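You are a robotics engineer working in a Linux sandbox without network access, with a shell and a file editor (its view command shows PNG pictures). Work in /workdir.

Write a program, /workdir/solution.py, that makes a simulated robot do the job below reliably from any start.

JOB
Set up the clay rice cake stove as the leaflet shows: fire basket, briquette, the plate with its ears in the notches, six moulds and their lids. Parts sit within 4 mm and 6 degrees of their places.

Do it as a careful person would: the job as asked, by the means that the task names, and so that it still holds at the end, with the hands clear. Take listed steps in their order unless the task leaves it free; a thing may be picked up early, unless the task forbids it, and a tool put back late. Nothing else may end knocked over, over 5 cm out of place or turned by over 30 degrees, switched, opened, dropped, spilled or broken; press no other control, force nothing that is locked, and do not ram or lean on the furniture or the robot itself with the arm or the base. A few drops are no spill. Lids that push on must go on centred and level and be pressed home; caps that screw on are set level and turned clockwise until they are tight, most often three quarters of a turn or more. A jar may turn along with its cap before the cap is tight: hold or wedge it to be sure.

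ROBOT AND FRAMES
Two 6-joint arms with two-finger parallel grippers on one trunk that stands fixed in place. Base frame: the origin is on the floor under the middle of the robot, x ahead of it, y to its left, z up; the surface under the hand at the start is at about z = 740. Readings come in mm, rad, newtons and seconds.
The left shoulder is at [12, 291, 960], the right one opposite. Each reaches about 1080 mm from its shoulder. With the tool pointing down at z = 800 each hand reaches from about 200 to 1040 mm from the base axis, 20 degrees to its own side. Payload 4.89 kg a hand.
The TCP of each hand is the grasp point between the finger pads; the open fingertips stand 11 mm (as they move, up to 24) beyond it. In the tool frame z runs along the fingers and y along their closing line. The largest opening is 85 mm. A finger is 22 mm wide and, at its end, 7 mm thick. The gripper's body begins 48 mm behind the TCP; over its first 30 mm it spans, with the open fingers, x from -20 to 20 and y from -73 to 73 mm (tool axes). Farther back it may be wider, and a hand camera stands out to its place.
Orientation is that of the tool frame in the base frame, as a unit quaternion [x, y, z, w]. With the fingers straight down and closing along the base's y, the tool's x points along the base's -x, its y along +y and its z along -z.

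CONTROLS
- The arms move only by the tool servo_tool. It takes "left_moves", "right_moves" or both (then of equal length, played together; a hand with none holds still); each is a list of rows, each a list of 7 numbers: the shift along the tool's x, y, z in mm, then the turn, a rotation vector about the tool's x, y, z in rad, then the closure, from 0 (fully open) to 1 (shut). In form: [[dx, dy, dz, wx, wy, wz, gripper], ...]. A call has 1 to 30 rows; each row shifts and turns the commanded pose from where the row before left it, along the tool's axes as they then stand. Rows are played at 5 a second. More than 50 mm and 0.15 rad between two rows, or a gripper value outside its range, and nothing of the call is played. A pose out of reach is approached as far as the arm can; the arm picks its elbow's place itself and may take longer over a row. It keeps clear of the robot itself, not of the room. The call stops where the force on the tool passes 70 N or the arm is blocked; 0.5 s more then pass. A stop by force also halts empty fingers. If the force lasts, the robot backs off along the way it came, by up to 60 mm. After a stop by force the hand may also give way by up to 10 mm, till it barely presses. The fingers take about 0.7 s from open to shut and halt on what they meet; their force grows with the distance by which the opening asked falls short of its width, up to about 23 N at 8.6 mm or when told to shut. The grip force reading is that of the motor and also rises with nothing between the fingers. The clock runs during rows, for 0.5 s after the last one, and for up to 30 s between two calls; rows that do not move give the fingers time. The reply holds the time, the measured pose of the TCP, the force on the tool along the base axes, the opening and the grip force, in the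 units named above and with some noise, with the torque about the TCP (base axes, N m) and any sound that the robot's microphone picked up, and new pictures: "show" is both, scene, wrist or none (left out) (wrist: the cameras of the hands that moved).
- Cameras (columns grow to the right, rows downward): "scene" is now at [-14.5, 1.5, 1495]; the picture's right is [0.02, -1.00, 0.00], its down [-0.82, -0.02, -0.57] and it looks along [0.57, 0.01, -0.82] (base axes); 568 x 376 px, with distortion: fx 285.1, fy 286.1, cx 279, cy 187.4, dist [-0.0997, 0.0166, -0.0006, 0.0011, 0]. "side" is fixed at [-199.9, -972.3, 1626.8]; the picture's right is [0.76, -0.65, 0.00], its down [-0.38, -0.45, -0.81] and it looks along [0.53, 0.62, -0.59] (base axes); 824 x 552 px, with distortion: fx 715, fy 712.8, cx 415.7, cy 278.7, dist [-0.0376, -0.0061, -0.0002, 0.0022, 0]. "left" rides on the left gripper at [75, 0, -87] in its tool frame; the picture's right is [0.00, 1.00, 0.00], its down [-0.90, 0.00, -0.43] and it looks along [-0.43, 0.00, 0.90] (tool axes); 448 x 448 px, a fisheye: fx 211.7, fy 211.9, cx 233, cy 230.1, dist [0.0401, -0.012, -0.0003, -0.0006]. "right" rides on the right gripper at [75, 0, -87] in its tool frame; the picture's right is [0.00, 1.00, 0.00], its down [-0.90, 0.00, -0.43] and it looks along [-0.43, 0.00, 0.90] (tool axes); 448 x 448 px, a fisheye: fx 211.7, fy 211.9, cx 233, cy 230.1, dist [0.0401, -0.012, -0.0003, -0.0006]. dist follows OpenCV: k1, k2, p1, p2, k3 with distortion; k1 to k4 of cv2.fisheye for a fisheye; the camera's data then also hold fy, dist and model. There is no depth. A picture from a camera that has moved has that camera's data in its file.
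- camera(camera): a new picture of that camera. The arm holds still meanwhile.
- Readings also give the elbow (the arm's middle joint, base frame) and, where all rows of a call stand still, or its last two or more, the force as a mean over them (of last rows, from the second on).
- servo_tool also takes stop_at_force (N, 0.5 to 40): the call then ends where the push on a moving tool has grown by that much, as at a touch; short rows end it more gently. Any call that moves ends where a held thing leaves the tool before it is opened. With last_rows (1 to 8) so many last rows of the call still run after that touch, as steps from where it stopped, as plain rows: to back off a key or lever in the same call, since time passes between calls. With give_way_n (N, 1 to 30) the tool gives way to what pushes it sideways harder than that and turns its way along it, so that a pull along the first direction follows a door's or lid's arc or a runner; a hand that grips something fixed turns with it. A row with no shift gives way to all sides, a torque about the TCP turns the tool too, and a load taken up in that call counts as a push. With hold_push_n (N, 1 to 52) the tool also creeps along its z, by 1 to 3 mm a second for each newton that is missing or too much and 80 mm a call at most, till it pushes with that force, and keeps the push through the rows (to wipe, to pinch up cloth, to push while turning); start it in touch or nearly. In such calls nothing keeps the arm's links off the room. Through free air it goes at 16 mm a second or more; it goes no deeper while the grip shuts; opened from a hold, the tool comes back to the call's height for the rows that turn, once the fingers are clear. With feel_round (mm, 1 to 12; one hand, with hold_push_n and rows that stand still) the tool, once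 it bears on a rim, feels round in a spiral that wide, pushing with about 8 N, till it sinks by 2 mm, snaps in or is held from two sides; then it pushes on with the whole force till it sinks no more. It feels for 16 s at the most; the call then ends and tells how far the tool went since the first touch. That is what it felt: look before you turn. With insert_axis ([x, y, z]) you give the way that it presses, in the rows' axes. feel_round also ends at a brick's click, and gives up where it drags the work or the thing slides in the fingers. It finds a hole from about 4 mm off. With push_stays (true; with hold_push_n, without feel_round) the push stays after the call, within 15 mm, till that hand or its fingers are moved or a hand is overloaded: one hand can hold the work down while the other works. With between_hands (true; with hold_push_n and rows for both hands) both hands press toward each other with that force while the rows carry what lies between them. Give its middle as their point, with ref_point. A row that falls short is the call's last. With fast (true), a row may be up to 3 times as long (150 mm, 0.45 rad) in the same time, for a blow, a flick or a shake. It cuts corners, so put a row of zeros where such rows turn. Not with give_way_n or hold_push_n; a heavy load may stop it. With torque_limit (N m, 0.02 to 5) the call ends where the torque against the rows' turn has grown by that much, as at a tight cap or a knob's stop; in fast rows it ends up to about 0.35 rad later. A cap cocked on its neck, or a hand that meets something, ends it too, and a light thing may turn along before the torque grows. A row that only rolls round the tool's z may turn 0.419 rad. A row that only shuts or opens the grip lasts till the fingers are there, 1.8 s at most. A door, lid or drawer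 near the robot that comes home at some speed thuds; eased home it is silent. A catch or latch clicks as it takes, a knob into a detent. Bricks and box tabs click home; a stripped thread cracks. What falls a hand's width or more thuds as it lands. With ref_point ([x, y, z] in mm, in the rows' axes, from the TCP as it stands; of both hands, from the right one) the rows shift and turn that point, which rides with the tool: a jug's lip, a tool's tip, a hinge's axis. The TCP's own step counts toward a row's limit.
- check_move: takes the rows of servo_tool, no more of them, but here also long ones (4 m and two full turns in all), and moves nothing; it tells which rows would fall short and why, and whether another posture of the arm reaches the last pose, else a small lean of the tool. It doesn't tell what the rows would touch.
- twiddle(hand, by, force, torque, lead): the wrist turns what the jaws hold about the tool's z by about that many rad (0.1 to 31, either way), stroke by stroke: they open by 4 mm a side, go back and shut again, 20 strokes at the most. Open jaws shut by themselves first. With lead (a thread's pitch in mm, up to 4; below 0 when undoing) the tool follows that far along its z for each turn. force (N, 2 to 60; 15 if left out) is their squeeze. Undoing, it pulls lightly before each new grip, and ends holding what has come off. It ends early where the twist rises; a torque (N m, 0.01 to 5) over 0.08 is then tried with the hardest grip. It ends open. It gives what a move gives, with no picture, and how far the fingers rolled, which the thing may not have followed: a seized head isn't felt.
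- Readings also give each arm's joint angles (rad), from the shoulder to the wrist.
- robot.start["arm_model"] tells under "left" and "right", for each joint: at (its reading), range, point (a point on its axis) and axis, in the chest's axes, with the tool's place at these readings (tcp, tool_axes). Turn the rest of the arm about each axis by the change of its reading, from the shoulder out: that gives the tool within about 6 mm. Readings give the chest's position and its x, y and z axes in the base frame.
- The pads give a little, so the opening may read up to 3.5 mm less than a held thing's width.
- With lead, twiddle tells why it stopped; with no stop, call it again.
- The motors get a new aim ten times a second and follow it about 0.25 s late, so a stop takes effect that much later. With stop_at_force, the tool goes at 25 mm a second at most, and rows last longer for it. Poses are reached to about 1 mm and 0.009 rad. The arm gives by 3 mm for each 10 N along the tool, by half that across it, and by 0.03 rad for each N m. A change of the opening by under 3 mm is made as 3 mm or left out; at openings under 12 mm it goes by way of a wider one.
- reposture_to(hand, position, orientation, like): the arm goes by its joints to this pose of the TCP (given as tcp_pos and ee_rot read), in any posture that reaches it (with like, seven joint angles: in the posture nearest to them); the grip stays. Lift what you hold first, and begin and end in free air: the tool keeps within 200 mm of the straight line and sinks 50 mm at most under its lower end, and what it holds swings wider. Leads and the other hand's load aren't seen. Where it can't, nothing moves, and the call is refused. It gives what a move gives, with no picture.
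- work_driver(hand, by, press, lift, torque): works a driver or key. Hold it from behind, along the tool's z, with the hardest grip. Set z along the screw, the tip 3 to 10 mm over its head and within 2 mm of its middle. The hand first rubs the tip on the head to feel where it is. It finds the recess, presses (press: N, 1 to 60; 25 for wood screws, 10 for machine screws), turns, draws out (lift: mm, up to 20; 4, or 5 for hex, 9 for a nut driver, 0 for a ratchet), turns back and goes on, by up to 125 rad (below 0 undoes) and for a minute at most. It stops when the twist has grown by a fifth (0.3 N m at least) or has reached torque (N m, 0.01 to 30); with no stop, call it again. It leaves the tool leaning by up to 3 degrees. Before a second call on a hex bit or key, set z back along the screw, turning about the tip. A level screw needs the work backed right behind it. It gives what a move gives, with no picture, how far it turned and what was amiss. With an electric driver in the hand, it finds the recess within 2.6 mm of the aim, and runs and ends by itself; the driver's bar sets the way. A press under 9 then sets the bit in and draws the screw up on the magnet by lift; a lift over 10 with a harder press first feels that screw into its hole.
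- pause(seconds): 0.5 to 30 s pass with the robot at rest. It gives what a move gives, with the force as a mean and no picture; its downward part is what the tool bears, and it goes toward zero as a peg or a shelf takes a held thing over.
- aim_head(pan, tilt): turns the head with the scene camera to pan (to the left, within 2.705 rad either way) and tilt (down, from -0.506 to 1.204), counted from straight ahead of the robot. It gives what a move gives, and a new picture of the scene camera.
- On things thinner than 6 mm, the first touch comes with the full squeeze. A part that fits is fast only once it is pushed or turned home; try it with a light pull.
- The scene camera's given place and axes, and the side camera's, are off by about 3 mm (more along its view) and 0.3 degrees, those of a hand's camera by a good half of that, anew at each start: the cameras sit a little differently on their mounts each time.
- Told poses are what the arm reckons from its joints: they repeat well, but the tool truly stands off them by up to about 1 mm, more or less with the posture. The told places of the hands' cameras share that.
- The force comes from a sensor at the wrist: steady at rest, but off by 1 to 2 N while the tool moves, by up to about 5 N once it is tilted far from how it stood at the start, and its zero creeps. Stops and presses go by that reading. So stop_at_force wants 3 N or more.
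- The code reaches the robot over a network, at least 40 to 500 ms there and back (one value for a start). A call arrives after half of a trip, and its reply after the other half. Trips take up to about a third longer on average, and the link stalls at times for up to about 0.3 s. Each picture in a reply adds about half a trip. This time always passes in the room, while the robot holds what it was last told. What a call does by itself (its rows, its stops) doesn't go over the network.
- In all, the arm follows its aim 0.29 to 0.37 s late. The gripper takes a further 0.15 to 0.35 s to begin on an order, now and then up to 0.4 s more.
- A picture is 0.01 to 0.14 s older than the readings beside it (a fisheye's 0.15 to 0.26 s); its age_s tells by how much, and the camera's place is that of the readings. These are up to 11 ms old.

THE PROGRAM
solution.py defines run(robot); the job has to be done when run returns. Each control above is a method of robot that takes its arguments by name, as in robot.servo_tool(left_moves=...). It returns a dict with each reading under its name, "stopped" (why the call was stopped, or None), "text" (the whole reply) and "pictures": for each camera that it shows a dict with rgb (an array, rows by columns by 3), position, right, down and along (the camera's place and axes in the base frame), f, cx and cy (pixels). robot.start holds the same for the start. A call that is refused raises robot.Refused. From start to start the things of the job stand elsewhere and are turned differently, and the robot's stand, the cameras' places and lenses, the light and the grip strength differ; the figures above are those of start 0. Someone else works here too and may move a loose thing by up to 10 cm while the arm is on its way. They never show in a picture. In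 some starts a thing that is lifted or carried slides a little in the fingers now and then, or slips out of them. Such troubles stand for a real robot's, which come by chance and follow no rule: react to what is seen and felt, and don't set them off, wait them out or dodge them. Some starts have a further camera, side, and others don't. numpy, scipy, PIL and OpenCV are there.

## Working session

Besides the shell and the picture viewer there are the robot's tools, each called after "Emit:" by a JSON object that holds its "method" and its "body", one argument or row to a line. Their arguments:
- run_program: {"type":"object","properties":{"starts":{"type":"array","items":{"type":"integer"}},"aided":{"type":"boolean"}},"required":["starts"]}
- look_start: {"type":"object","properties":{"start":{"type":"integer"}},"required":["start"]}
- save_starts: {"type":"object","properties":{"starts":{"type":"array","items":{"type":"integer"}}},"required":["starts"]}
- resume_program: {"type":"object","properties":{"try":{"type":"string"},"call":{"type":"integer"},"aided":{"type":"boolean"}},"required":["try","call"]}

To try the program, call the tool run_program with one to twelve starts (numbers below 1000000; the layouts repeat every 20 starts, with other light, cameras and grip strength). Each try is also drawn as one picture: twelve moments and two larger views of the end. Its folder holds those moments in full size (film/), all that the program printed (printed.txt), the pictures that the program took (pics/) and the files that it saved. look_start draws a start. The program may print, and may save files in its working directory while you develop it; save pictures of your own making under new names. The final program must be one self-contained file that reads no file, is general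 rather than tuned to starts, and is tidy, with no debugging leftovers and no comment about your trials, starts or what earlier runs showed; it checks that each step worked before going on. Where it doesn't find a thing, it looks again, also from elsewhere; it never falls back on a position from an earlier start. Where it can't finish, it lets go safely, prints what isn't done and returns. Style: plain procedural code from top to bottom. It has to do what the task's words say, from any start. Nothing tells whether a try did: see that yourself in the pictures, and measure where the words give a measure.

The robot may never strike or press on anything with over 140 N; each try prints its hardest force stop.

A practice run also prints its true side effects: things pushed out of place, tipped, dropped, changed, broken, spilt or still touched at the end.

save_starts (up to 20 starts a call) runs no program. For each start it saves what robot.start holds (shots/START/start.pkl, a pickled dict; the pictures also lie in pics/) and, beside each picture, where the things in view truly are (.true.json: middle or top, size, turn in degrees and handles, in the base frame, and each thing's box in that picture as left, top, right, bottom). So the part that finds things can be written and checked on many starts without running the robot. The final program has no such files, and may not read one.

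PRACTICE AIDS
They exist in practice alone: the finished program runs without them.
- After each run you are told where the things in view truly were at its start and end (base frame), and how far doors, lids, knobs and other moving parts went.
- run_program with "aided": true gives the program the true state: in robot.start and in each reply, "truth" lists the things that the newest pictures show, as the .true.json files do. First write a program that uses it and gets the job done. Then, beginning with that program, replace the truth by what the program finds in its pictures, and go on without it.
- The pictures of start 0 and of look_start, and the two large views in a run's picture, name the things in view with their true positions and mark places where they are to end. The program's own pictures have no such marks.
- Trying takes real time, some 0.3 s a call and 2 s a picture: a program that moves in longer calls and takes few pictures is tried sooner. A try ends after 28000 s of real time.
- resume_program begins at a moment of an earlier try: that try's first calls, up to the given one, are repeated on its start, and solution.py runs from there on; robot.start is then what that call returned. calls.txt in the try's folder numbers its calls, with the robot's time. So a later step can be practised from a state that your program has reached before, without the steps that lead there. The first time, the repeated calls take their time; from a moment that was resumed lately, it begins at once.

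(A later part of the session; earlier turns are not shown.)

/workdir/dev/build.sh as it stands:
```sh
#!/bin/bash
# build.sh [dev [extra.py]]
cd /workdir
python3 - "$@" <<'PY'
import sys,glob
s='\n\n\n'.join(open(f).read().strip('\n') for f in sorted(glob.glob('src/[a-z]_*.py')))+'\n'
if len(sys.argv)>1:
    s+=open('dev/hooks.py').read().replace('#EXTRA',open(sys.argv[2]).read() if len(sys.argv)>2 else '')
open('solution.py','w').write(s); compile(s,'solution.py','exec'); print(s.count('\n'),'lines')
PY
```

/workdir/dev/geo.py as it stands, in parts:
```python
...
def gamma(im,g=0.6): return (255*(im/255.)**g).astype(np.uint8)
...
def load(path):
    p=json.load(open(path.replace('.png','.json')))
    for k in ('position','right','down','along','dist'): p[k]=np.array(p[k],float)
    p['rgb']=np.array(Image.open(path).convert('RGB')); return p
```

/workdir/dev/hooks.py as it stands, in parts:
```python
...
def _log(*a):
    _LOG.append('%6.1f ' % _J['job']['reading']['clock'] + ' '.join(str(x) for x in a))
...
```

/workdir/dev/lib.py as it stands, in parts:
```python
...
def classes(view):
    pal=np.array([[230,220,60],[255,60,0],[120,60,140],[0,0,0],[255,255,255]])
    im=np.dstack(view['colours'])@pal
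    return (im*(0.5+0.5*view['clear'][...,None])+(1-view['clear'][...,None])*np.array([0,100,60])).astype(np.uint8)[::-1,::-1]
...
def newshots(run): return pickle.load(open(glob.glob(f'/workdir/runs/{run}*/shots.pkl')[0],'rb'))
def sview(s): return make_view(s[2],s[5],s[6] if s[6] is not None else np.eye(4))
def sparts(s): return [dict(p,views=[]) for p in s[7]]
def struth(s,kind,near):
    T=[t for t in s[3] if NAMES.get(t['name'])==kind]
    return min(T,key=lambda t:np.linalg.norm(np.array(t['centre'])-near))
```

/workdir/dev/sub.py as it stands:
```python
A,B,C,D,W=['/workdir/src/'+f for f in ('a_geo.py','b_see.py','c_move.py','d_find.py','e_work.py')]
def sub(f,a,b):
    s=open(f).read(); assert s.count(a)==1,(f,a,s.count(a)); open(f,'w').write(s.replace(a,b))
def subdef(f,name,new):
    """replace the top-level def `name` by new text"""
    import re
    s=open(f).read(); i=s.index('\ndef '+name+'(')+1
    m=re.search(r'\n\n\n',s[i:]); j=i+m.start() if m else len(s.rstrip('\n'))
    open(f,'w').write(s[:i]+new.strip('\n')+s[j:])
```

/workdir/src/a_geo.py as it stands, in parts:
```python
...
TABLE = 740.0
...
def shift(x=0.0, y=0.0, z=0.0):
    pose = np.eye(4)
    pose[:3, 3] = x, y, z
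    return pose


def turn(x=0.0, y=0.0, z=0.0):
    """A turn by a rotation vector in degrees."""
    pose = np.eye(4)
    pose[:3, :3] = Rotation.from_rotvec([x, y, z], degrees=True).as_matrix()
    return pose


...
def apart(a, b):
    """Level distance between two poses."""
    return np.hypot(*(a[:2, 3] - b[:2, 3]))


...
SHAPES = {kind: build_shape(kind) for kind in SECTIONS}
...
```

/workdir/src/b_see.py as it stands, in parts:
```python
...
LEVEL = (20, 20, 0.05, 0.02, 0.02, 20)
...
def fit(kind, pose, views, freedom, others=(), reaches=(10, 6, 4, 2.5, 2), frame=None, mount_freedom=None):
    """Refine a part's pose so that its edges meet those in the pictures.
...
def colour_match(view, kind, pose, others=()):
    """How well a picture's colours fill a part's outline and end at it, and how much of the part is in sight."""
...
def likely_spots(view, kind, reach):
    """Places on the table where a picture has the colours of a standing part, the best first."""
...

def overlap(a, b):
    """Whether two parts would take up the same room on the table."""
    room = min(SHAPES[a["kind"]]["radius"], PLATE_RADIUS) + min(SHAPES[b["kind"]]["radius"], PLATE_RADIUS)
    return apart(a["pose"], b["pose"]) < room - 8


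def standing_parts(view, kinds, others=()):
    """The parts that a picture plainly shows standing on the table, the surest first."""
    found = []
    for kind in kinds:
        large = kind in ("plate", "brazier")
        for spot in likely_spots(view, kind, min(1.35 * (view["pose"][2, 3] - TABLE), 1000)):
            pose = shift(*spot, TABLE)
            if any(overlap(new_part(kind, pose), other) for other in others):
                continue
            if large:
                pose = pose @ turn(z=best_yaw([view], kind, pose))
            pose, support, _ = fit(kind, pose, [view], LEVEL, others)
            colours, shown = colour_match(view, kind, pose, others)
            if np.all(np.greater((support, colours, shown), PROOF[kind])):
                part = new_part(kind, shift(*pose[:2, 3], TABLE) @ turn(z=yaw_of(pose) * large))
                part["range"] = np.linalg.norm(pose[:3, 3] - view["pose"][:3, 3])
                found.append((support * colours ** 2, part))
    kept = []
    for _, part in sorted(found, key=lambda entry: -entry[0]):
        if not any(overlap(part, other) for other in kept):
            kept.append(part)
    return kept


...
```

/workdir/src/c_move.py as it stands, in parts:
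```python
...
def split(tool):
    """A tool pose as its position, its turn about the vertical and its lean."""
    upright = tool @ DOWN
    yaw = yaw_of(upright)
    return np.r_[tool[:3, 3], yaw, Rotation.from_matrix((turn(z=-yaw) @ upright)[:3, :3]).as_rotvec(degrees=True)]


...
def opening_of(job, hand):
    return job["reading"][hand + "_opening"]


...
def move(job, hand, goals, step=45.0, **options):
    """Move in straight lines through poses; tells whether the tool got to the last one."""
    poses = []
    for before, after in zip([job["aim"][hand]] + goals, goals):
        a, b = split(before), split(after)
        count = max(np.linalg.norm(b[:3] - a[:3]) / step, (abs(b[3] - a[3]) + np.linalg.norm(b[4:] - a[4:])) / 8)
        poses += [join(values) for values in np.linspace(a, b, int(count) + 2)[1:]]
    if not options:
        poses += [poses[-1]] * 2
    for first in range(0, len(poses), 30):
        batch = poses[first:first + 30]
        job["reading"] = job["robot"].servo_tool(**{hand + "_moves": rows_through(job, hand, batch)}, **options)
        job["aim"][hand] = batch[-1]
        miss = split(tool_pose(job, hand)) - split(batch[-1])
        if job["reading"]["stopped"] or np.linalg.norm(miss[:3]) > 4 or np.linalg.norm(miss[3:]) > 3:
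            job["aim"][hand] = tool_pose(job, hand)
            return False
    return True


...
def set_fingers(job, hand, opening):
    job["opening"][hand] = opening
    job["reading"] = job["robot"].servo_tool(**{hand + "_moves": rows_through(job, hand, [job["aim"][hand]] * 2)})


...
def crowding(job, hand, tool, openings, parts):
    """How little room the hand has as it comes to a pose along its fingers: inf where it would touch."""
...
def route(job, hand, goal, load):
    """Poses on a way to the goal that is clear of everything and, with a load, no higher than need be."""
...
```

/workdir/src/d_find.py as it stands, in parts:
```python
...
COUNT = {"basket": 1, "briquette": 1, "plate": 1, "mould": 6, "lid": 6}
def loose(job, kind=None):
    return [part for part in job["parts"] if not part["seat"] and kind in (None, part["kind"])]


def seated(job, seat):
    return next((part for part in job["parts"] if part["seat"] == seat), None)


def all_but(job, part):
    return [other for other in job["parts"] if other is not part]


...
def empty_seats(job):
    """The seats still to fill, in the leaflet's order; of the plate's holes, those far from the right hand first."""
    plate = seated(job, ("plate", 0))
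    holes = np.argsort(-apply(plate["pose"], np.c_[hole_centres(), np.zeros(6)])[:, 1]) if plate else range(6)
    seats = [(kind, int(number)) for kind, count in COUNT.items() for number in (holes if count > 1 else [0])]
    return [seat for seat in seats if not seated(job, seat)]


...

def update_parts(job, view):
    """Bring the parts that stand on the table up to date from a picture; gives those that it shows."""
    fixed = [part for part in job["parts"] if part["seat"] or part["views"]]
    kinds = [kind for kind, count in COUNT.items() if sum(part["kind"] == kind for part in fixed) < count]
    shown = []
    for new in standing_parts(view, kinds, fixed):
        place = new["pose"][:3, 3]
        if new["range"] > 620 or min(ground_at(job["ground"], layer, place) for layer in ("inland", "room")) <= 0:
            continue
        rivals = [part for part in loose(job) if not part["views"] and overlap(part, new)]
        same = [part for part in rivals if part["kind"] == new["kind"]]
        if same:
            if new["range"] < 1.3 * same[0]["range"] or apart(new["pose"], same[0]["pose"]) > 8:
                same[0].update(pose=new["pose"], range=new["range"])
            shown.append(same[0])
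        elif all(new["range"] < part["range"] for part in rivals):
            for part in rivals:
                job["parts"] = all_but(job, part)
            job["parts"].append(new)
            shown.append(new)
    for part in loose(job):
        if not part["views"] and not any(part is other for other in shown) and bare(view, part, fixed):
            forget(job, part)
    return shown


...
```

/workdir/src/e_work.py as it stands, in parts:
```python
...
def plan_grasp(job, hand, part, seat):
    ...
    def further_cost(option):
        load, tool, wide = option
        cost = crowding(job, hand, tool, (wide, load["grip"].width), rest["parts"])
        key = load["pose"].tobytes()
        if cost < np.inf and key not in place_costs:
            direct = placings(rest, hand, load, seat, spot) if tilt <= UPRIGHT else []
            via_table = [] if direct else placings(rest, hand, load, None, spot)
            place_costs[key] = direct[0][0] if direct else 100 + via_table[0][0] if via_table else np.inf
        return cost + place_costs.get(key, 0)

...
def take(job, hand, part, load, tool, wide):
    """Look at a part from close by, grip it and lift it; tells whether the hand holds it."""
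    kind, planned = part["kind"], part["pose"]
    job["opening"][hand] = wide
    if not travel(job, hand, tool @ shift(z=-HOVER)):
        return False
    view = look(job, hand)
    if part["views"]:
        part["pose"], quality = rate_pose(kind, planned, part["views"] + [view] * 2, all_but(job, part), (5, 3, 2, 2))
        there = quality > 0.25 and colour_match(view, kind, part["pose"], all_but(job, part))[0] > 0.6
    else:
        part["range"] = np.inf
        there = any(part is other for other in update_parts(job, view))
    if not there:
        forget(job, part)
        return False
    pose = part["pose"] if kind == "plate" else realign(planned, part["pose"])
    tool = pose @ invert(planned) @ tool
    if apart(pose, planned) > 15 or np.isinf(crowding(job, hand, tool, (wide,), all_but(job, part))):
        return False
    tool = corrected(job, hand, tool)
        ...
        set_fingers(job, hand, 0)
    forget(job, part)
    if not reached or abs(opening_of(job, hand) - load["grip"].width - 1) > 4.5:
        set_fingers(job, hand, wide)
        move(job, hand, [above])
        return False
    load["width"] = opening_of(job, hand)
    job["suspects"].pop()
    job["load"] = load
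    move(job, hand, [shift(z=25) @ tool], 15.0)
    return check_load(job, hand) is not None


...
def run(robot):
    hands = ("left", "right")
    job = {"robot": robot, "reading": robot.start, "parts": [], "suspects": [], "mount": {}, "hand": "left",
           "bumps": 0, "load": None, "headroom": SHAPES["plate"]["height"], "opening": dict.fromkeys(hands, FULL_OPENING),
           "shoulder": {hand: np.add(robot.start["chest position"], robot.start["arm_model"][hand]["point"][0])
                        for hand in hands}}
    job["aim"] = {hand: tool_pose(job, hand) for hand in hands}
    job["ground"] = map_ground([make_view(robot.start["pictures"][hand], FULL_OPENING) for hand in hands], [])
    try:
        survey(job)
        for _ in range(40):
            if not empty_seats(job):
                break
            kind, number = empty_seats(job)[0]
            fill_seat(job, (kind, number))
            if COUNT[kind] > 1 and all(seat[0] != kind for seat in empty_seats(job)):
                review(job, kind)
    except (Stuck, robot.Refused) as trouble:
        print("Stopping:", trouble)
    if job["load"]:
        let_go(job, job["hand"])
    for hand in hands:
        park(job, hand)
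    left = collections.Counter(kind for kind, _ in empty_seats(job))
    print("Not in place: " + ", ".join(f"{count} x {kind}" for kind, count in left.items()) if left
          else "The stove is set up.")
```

```bash
cd /workdir; python3 dev/logsum.py 012 | cut -c1-190 | awk '/== 012_start23/{c=1} /== 012_start24/{c=0} {if(c){n++; if(n<45)print} else print}'
```

```text
== 012_start21 271  600.1 
     56.4 survey Counter({'lid': 6, 'mould': 6, 'brazier': 1, 'briquette': 1, 'basket': 1, 'plate': 1}) err [-0.8 -0.3  0.3] tilt 0/0 yaw -0.0
    518.0    move right False 1 [ 669.1 -392.8  810.1    0.     0.    -0.     0. ] top 810 miss [ 2.  -0.2 -1.5  0.1  0.2 -0.1 -0. ] F [0.9, 0.6, 0.0] op 0.0 stopped in row 4 (right hand): t
    518.0   load False
    518.0 take False [ 670.8 -393.4  740. ] cpu 0.3
    527.5   lying lid [ 671.2 -392.8  750. ] [ 669.3 -390.6  739.9] q 0.67 err [-1.   0.4  0.4] tilt 1/0 cpu 2.5
    527.5 INSPECT [ 671.2 -392.8  765.7] missing [] farther []
== 012_start22 287  526.5 
     44.9 survey Counter({'lid': 6, 'mould': 6, 'brazier': 1, 'basket': 1, 'plate': 1, 'briquette': 1}) err [0.8 0.8 0.1] tilt 0/0 yaw -0.3
    210.5    move right False 20 [536.3 -10.1 911.5  29.9  -0.2  -0.7  -0. ] top 912 miss [ 132.5 -234.8  -46.7  -22.9   -0.     0.6    0. ] F [0.1, -0.5, 0.4] op 0.4 stopped in row 7 (right
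    210.5   load False
    221.5   lying mould [ 692.8 -289.4  750. ] [ 690.8 -283.2  739.7] q 0.55 err [-1.1  0.2 -0.3] tilt 2/0 cpu 2.9
    221.5   lying mould [ 682.8 -244.4  770. ] [ 671.6 -245.5  779.9] q 0.00 err [-8.1 46.  20.9] tilt 106/0 cpu 2.9
    221.5   lying mould [ 812.8 -174.4  770. ] [ 823.7 -169.2  777.9] q 0.01 err [ 33.7 103.5  19.2] tilt 104/0 cpu 3.0
    221.5 INSPECT [ 667.8 -244.4  828.4] missing [] farther []
    299.2 take False [ 598.4 -480.3  740. ] cpu 0.4
    305.7   lying mould [ 598.4 -535.3  750. ] [ 597.7 -529.2  739.4] q 0.57 err [-1.3  0.3 -0.6] tilt 2/0 cpu 3.0
    305.7   lying mould [ 588.4 -490.3  770. ] [ 569.9 -495.9  768. ] q 0.00 err [-17.7  43.8  11.7] tilt 95/0 cpu 3.3
    305.7 INSPECT [ 598.4 -480.3  740. ] missing [] farther []
  slide mould  359.4  [ 1.  -0.1  3.8 -1.3 -0. ]
== 012_start23 461  890.3 
     42.9 survey Counter({'lid': 6, 'mould': 6, 'brazier': 1, 'briquette': 1, 'plate': 1, 'basket': 1}) err [-1.7 -1.4  0.5] tilt 0/0 yaw 0.1
     92.4    move left False 1 [400.5 -98.1 808.    0.    0.   -0.    0. ] top 808 miss [-0.2  0.2  0.2 -0.   0.2 -0.1  0. ] F [-0.2, -0.4, -0.9] op 47.3 stopped in row 4 (left hand): the he
     92.4   load False
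     92.4 take False [400.6 -97.7 740. ] cpu 0.5
    101.2   lying briquette [ 400.4 -102.7  750. ] [ 400.  -102.9  739.6] q 0.85 err [-2.1 -1.6 -0.4] tilt 1/0 cpu 2.4
    101.2   lying briquette [345.4 -77.7 760. ] [369.8 -67.5 773.6] q 0.00 err [-46.8  17.1   9.9] tilt 94/0 cpu 2.1
    101.2 INSPECT [400.4 -97.7 765.9] missing [] farther []
    119.3    move left False 14 [604.2 -11.4 918.5  45.1   0.2   1.4   0. ] top 923 miss [-174.3  -77.7   -0.9  -38.3   -0.2   -1.2   -0. ] F [-0.3, 0.4, -0.3] op 0.0 stopped in row 6 (left 
    119.3   load False
    127.7   lying briquette [451.6  30.8 750. ] [450.3  22.8 738.8] q 0.80 err [-1.7 -0.9 -1.2] tilt 2/180 cpu 2.5
    127.7   lying briquette [461.6   5.8 800. ] [450.3  22.8 738.9] q 0.79 err [-1.7 -0.9 -1.2] tilt 2/180 cpu 2.8
    127.7   lying briquette [346.6 -69.2 760. ] [344.9 -94.8 773.2] q 0.02 err [-111.8  -96.4    8.7] tilt 97/180 cpu 2.0
    127.7 INSPECT [431.6 -89.2 874.1] missing [] farther []
    139.6 take False [450.3  22.8 740. ] cpu 0.3
    148.5   lying briquette [450.3  22.8 760. ] [450.3  21.4 739.7] q 0.86 err [-1.7 -1.5 -0.3] tilt 0/180 cpu 2.6
    148.5   lying briquette [460.3  22.8 820. ] [447.3  21.4 784.3] q 0.07 err [ 9.  -1.2 39.5] tilt 38/180 cpu 2.6
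    148.5   lying briquette [345.3  12.8 750. ] [319.8  13.  781.4] q 0.05 err [-113.   -10.     8.8] tilt 119/180 cpu 2.2
    148.5 INSPECT [450.3  22.8 740. ] missing [] farther []
    160.3 take False [450.3  21.4 740. ] cpu 0.3
    169.3   lying briquette [450.3  21.4 750. ] [450.3  21.2 739.7] q 0.85 err [-1.6 -1.5 -0.3] tilt 1/180 cpu 2.6
    169.3   lying briquette [460.3  21.4 810. ] [448.2  21.8 781.9] q 0.08 err [ 8.9 -1.3 37.9] tilt 35/180 cpu 2.7
    169.3   lying briquette [345.3  11.4 750. ] [316.6  12.7 776.5] q 0.03 err [-116.4  -10.3    3.4] tilt 120/180 cpu 2.1
    169.3 INSPECT [450.3  21.4 740. ] missing [] farther []
    181.0 take False [450.3  21.2 740. ] cpu 0.3
    190.0   lying briquette [450.3  21.2 750. ] [450.5  21.3 739.8] q 0.86 err [-1.7 -1.5 -0.2] tilt 1/180 cpu 2.5
    190.0   lying briquette [460.3  21.2 810. ] [475.4  -2.7 796.1] q 0.08 err [12.1 -6.9 34.9] tilt 88/180 cpu 2.6
    190.0   lying briquette [345.3  11.2 750. ] [372.3  -6.5 765.9] q 0.01 err [-99.4 -20.2   1.3] tilt 97/180 cpu 2.0
    190.0 INSPECT [450.3  21.2 740. ] missing [] farther []
    201.4 take False [450.5  21.3 740. ] cpu 0.3
    210.4   lying briquette [450.5  21.3 760. ] [450.3  21.4 739.7] q 0.84 err [-1.7 -1.4 -0.3] tilt 1/180 cpu 2.5
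    210.4   lying briquette [460.5  21.3 820. ] [448.   21.7 782.7] q 0.08 err [ 8.7 -1.7 38.6] tilt 35/180 cpu 2.7
    210.4   lying briquette [345.5  11.3 750. ] [314.6  10.5 773.2] q 0.01 err [-118.3  -12.6    0.2] tilt 120/180 cpu 2.1
    210.4 INSPECT [450.5  21.3 740. ] missing [] farther []
    222.0 take False [450.3  21.4 740. ] cpu 0.3
    231.0   lying briquette [450.3  21.4 760. ] [450.2  21.4 739.5] q 0.84 err [-1.8 -1.5 -0.5] tilt 0/180 cpu 2.5
    231.0   lying briquette [460.3  21.4 820. ] [447.8  21.6 782.5] q 0.07 err [ 8.4 -1.6 38.5] tilt 35/180 cpu 2.8
    231.0   lying briquette [345.3  11.4 750. ] [321.3  10.  784.5] q 0.07 err [-111.5  -13.1   11.8] tilt 119/180 cpu 2.1
    231.0 INSPECT [450.3  21.4 740. ] missing [] farther []
    242.8 take False [450.2  21.4 740. ] cpu 0.3
    251.7   lying briquette [450.2  21.4 760. ] [450.4  21.3 739.4] q 0.84 err [-1.6 -1.5 -0.6] tilt 1/180 cpu 2.5
    251.7   lying briquette [460.2  21.4 820. ] [448.9  22.2 785.5] q 0.07 err [ 9.4 -0.7 41.5] tilt 35/180 cpu 2.8
    251.7   lying briquette [345.2  11.4 750. ] [370.4  19.9 771.9] q 0.02 err [-101.3   -7.4   18.7] tilt 66/180 cpu 2.1
    251.7 INSPECT [450.2  21.4 740. ] missing [] farther []
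== 012_start24 271  519.6 
     46.3 survey Counter({'lid': 6, 'mould': 6, 'brazier': 1, 'plate': 1, 'briquette': 1, 'basket': 1}) err [-1.4  0.3  0.3] tilt 0/0 yaw -0.2
     62.5 take False [317.  210.3 740. ] cpu 0.4
     71.2   lying basket [422.  155.3 750. ] [403.1 163.9 740.8] q 0.69 err [-2.2 -0.2  0.8] tilt 1/0 cpu 3.6
     71.2   lying basket [387.  205.3 800. ] [386.3 184.5 776.2] q 0.09 err [-9.5 32.1 27.5] tilt 61/0 cpu 3.8
     71.2   lying basket [247.  150.3 770. ] [260.8 131.  772.2] q 0.01 err [-159.8  -27.9   19.5] tilt 75/0 cpu 2.8
     71.2 INSPECT [317.  210.3 740. ] missing [] farther []
== 012_start25 259  503.9 
     48.2 survey Counter({'lid': 6, 'mould': 6, 'brazier': 1, 'briquette': 1, 'basket': 1, 'plate': 1}) err [-0.4 -0.4  0.1] tilt 0/0 yaw -0.0
    168.9    move right False 18 [592.5 152.2 912.   60.3   0.3  -0.3  -0. ] top 948 miss [ 2.3  0.2  3.4 -0.3  0.3 -0.1  0. ] F [0.6, -0.4, 0.3] op 55.2 
== 012_start27 260  488.3 
     45.5 survey Counter({'lid': 6, 'mould': 6, 'brazier': 1, 'briquette': 1, 'plate': 1, 'basket': 1}) err [0.1 0.9 0. ] tilt 0/0 yaw -0.1
  slide lid  472.0  [-0.5  0.2  4.5 -1.3 -0.2]
== 012_start28 259  461.4 
     42.4 survey Counter({'lid': 6, 'mould': 6, 'brazier': 1, 'plate': 1, 'briquette': 1, 'basket': 1}) err [0.2 0.8 0.1] tilt 0/0 yaw -0.3
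  slide lid  421.9  [-1.2 -0.2  4.  -0.6  0.1]
== 012_start29 270  550.5 
     49.1 survey Counter({'lid': 6, 'mould': 6, 'brazier': 1, 'plate': 1, 'briquette': 1, 'basket': 1}) err [ 0.5  0.8 -0.5] tilt 0/0 yaw -0.1
    254.4 take False [ 646.6 -203.6  740. ] cpu 0.4
    265.7   lying mould [ 721.6 -258.6  750. ] [ 714.6 -253.8  738.9] q 0.67 err [-0.3 -0.  -1.1] tilt 1/0 cpu 3.5
    265.7   lying mould [ 716.6 -228.6  790. ] [ 714.6 -253.8  738.9] q 0.66 err [-0.2 -0.  -1.1] tilt 1/0 cpu 3.8
    265.7 INSPECT [ 646.6 -203.6  740. ] missing [] farther [array([711.6,  36.4, 770. ])]
('basket', 'gap') 8 [-0.5  -0.4  -0.1   0.56  0.7 ]
('basket', 'load sup') 16 [0.63 0.63 0.66 0.69 0.69]
('basket', 'seat off') 8 [0.14 0.25 0.66 1.43 1.64]
('basket', 'seat sup') 8 [0.69 0.69 0.72 0.77 0.78]
('basket', 'stove sup') 8 [0.76 0.79 0.88 0.89 0.89]
('briquette', 'gap') 7 [-1.1  -1.04 -0.8  -0.59 -0.5 ]
('briquette', 'load sup') 15 [0.79 0.8  0.85 0.9  0.92]
('briquette', 'seat off') 7 [0.78 0.87 1.3  2.15 2.44]
('briquette', 'seat sup') 7 [0.76 0.78 0.86 0.87 0.87]
('briquette', 'stove sup') 7 [0.73 0.76 0.84 0.88 0.88]
('lid', 'gap') 42 [-5.8  -1.99 -0.7   0.5   1.  ]
('lid', 'load sup') 84 [0.   0.58 0.86 0.95 0.99]
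('lid', 'seat off') 84 [0.14 0.4  1.   1.71 2.69]
('lid', 'seat sup') 84 [0.8  0.85 0.93 0.98 0.99]
('lid', 'stove sup') 49 [0.75 0.76 0.83 0.89 0.91]
('mould', 'gap') 42 [-0.1   0.01  1.25  2.8   3.  ]
('mould', 'load sup') 85 [0.78 0.83 0.93 0.98 0.99]
('mould', 'seat off') 84 [0.1  0.14 0.73 1.65 2.05]
('mould', 'seat sup') 84 [0.83 0.84 0.92 0.97 0.98]
('mould', 'stove sup') 49 [0.75 0.78 0.83 0.89 0.92]
('plate', 'gap') 7 [-0.2  -0.2   0.    0.41  0.5 ]
('plate', 'load sup') 14 [0.85 0.86 0.88 0.9  0.91]
('plate', 'seat off') 7 [0.   0.04 0.61 0.88 0.92]
('plate', 'seat sup') 7 [0.81 0.82 0.84 0.89 0.89]
('plate', 'stove sup') 7 [0.8  0.82 0.89 0.93 0.93]
```

View /workdir/runs/012_start23/film.png

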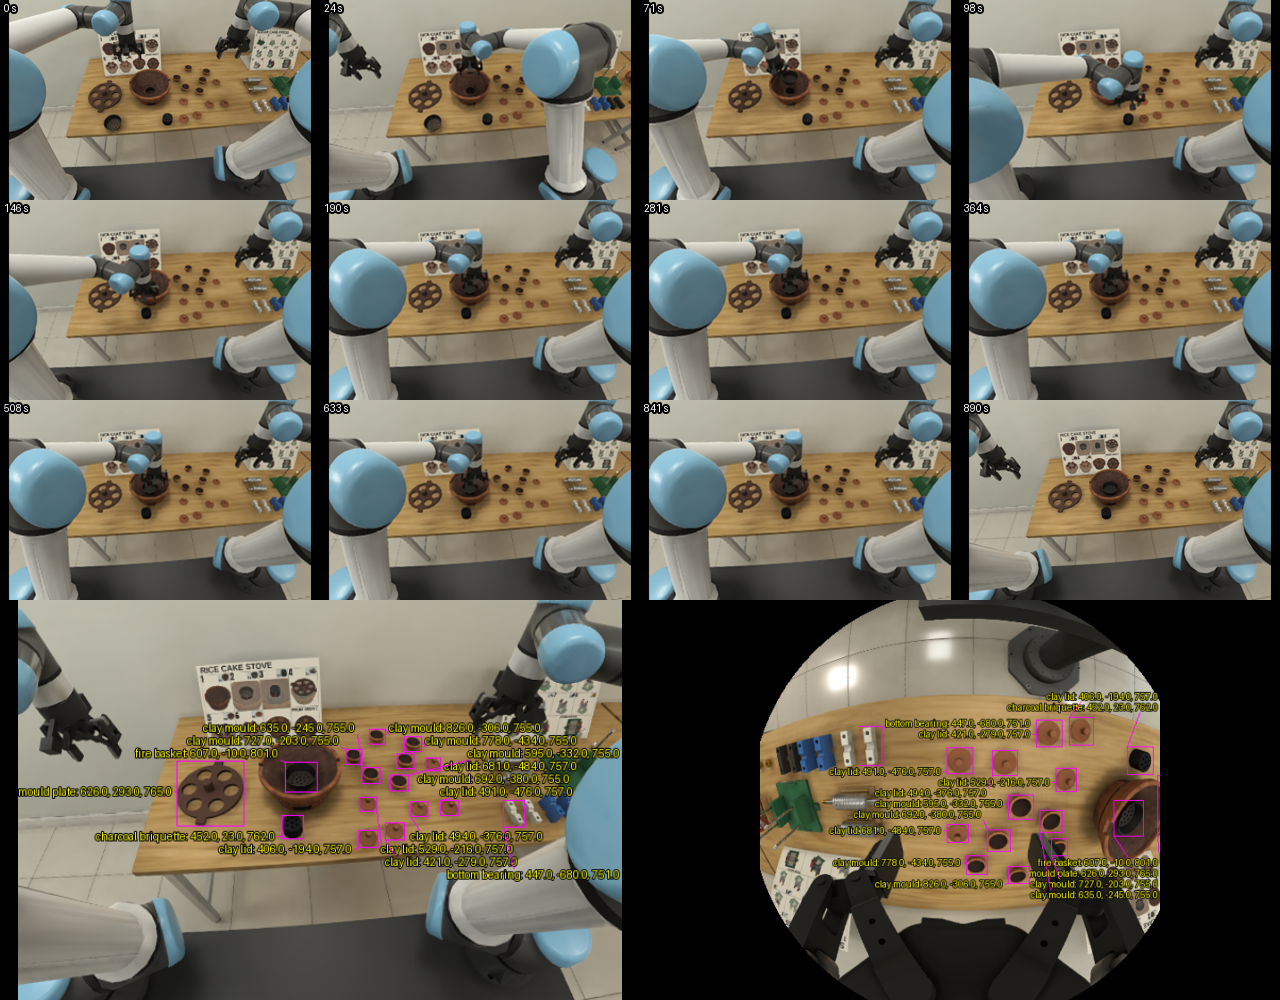

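```bash
cd /workdir/dev && grep -n "PLAN" ../runs/012_start23/log.txt | head -5 | cut -c1-200; cat > t26.py <<'E'
from lib import *
np.set_printoptions(precision=2,suppress=True,linewidth=200)
S=newshots('012_start23'); ims=[]
for s in S:
    if 85<s[0]<145:
        v=sview(s); t=struth(s,'briquette',s[4][:3,3]); P=shift(*t['centre'][:2],740)
        fixed=[p for p in sparts(s) if p['seat']]
        r=fit('briquette',P,[v],LEVEL,fixed)
        print(s[0],t['centre'],t['tilt'],'sup',r[1],colour_match(v,'briquette',r[0],fixed),[x for x in likely_spots(v,'briquette',1.35*(v['pose'][2,3]-740))[:3]])
        ims.append(gamma(v['rgb'],.7)[::-1,::-1])
ims=[ims[i] for i in (0,-4,-3,-2,-1)]+[classes(v)]
cv2.imwrite('a.png',np.vstack([np.hstack(ims[i:i+3]) for i in (0,3)])[...,::-1])
E
python3 t26.py
```

```text
17:  42.9 PLAN ('basket', 0) left [401.8 208.6 740. ] tilt 0 (array([401.8, 257.3, 781.4,   0. , -11. ,  -0. ,  -0. ]), 26, np.True_) cpu 0.9
32:  80.9 PLAN ('briquette', 0) left [401.5 -97.9 740. ] tilt 0 (array([401.5, -97.9, 782.3,   0. ,   0. ,  -0. ,   0. ]), 80, np.True_) cpu 0.6
45: 101.2 PLAN ('briquette', 0) left [ 400.  -102.9  740. ] tilt 0 (array([ 400. , -102.9,  782.3,    0. ,    0. ,   -0. ,    0. ]), 80, np.True_) cpu 0.7
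61: 127.7 PLAN ('briquette', 0) left [450.3  22.8 740. ] tilt 0 (array([447. ,  23.7, 781.8, -15. ,   0. , -15. ,   0. ]), 80, np.True_) cpu 0.8
72: 148.5 PLAN ('briquette', 0) left [450.3  21.4 740. ] tilt 0 (array([447. ,  22.3, 781.8, -15. ,   0. , -15. ,   0. ]), 80, np.True_) cpu 0.8
85.5 [403.0, -97.0, 762.0] 0 sup 0.8974945760749007 (0.9736874103546143, np.float64(1.0)) [array([408.15, -97.8 ])]
92.4 [402.0, -102.0, 762.0] 0 sup 0.7956046858161919 (0.9754165410995483, np.float64(0.9117647058823529)) [array([ 406.76, -102.99])]
95.6 [402.0, -101.0, 762.0] 0 sup 0.8951241397546714 (0.9802958369255066, np.float64(1.0)) [array([ 398.55, -106.7 ]), array([678.55, -41.7 ]), array([623.55, -14.2 ])]
98.4 [402.0, -101.0, 762.0] 0 sup 0.947302558394762 (0.982734739780426, np.float64(1.0)) [array([ 403.68, -103.47])]
101.2 [402.0, -101.0, 762.0] 0 sup 0.9129947519631572 (0.9780275821685791, np.float64(1.0)) [array([398.86, -99.69]), array([616.36,  47.81]), array([ 328.86, -132.19])]
110.0 [402.0, -101.0, 762.0] 0 sup 0.9068857248485277 (0.9754722118377686, np.float64(1.0)) [array([ 405.63, -100.82])]
116.9 [402.0, -102.0, 787.0] 0 sup 0.43318864377524074 (0.658202551173515, np.float64(0.995085995085995)) [array([ 403.38, -102.06]), array([ 450.88, -102.06])]
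119.3 [452.0, 23.0, 762.0] 180 sup 0.7946348082587105 (0.9624035358428955, np.float64(1.0)) [array([456.63,  28.97])]
122.1 [452.0, 23.0, 762.0] 180 sup 0.9390811147236949 (0.9751938581466675, np.float64(1.0)) [array([449.62,  26.47]), array([329.62, -23.53]), array([692.12, -18.53])]
124.9 [452.0, 23.0, 762.0] 180 sup 0.897501548182606 (0.936294436454773, np.float64(1.0)) [array([452.69,  25.24]), array([650.19,  -4.76])]
127.7 [452.0, 23.0, 762.0] 180 sup 0.850823844562134 (0.9272571206092834, np.float64(1.0)) [array([449.62,  31.07]), array([617.12,  21.07]), array([ 329.62, -103.93])]
139.6 [452.0, 23.0, 762.0] 180 sup 0.7815047306467984 (0.9558119773864746, np.float64(1.0)) [array([470.52,  15.97])]
142.9 [452.0, 23.0, 762.0] 180 sup 0.9093938591259421 (0.9733931422233582, np.float64(1.0)) [array([447.08,  17.43]), array([669.58,  -7.57]), array([607.08, -52.57])]
```

View /workdir/dev/a.png

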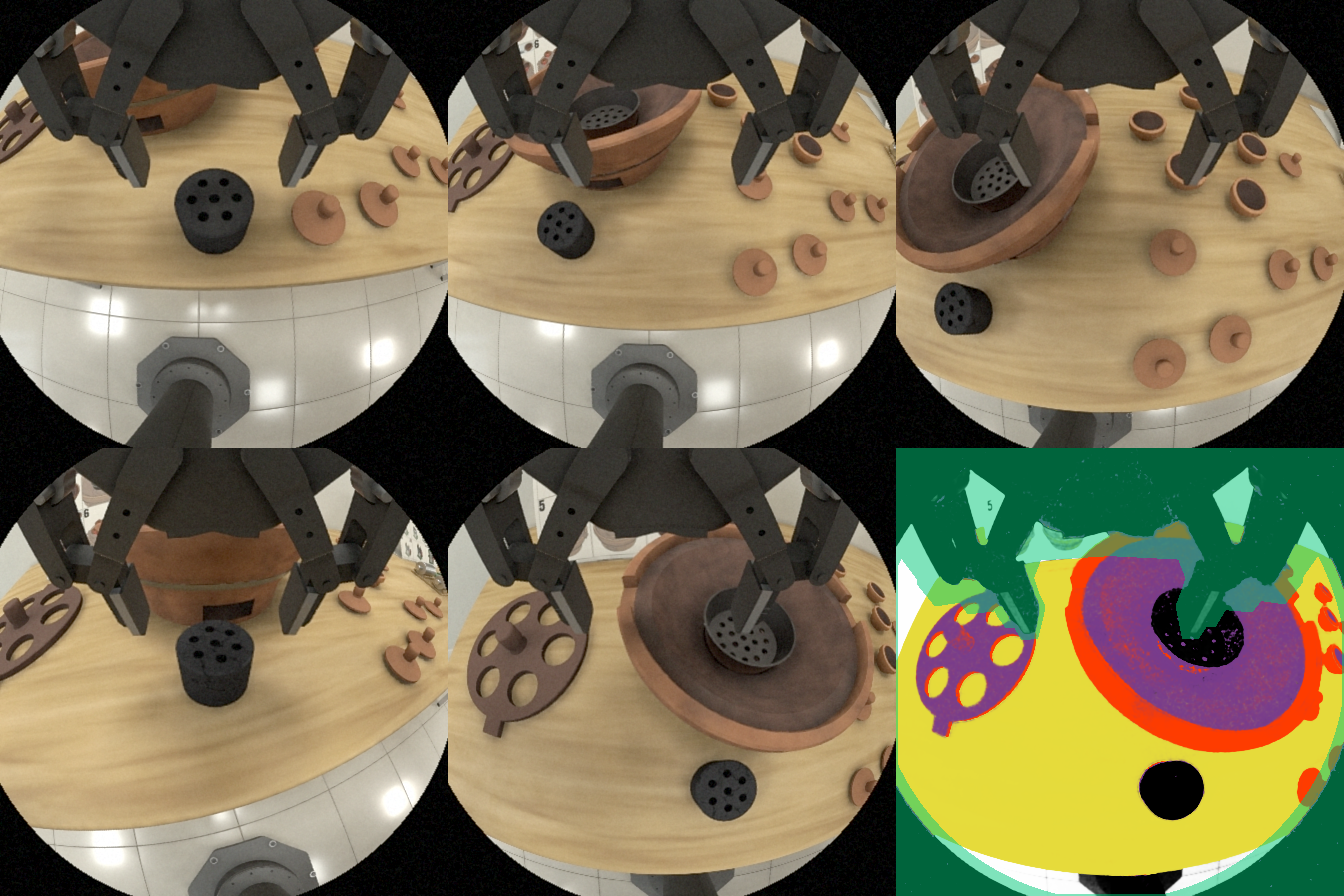

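```bash
cd /workdir/dev; python3 - <<'E'
from sub import *
subdef(B,'overlap','''
def overlap(a, b):
    """Whether two parts would take up the same room on the table."""
    return apart(a["pose"], b["pose"]) < sum(min(SHAPES[part["kind"]]["radius"], 92) for part in (a, b)) - 8
''')
sub(B,'''def standing_parts(view, kinds, others=()):
    """The parts that a picture plainly shows standing on the table, the surest first."""
    found = []
    for kind in kinds:
        large = kind in ("plate", "brazier")
        for spot in likely_spots(view, kind, min(1.35 * (view["pose"][2, 3] - TABLE), 1000)):
''','''def standing_parts(view, kinds, others=(), expected=()):
    """The parts that a picture plainly shows standing on the table, the surest first."""
    found, reach = [], min(1.35 * (view["pose"][2, 3] - TABLE), 1000)
    for kind in kinds:
        large = kind in ("plate", "brazier")
        spots = [part["pose"][:2, 3] for part in expected if part["kind"] == kind]
        for spot in spots + list(likely_spots(view, kind, reach)):
''')
sub(D,'''def update_parts(job, view):''','''def update_parts(job, view, expected=()):''')
sub(D,'standing_parts(view, kinds, fixed):','standing_parts(view, kinds, fixed, expected):')
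sub(W,'update_parts(job, view))','update_parts(job, view, [part]))')
sub(C,'np.linalg.norm(miss[:3]) > 4 or','np.linalg.norm(miss[:3]) > 5 or')
sub(D,'''    for part in loose(job):
        if np.linalg.norm(part["pose"][:2, 3] - spot[:2]) < 160:
''','''    for kind, count in COUNT.items():
        for part in loose(job, kind)[count - sum(bool(seated(job, (kind, n))) for n in range(count)):]:
            job["parts"] = all_but(job, part)
    for part in loose(job):
        if np.linalg.norm(part["pose"][:2, 3] - spot[:2]) < 160:
''')
sub(W,'''        cost = crowding(job, hand, tool, (wide, load["grip"].width), rest["parts"])
''','''        cost = crowding(job, hand, tool, (wide, load["grip"].width), rest["parts"])
        cost += 30 * sum(np.allclose(split(tool), split(before), 0, 20) for before in job["tried"])
''')
sub(W,'''    kind, planned = part["kind"], part["pose"]
''','''    kind, planned = part["kind"], part["pose"]
    job["tried"].append(tool)
''')
sub(W,'''    job["load"] = load
''','''    job["tried"].pop()
    job["load"] = load
''')
sub(W,'"suspects": [], ','"suspects": [], "tried": [], ')
E
cat > x_drop.py <<'E'
# practice only: let parts fall on the way, to exercise the recovery
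_travel0 = travel; _done = set()
def travel(job, hand, goal, load=None):
    if 'rng' not in _J: _J['rng'] = np.random.default_rng(int(job['robot'].start['pictures']['left']['rgb'].sum()))
    rng = _J['rng']; seat = empty_seats(job)[0] if load else None
    if not load or seat in _done or not load['direct']:
        return _travel0(job, hand, goal, load)
    _done.add(seat)
    if rng.random() > P_DROP[seat[0]]:
        return _travel0(job, hand, goal, load)
    poses = route(job, hand, goal, load); f = rng.uniform(0.15, 1.0); n = max(int(f * len(poses)), 2)
    lean = rng.choice([0, 0, 25, -25, 45, -45]) * (seat[0] != 'plate')
    part = [p for p in poses[:n]]
    part[-1] = shift(z=abs(lean) / 2) @ part[-1] @ turn(y=lean)
    move(job, hand, part, 35.0)
    set_fingers(job, hand, min(opening_of(job, hand) + 18, 85)); move(job, hand, [shift(z=40) @ job['aim'][hand]]); set_fingers(job, hand, 0)
    _log('NOTE drop', seat, 'f %.2f' % f, 'lean', lean, part[-1][:3, 3])
    return False
P_DROP = {'basket': .6, 'briquette': .6, 'plate': .4, 'mould': .45, 'lid': .45}
E
cd ..; sed -i 's/for _ in range(40):/for _ in range(60):/' src/e_work.py; dev/build.sh dev dev/x_drop.py
```

```text
1496 lines
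```

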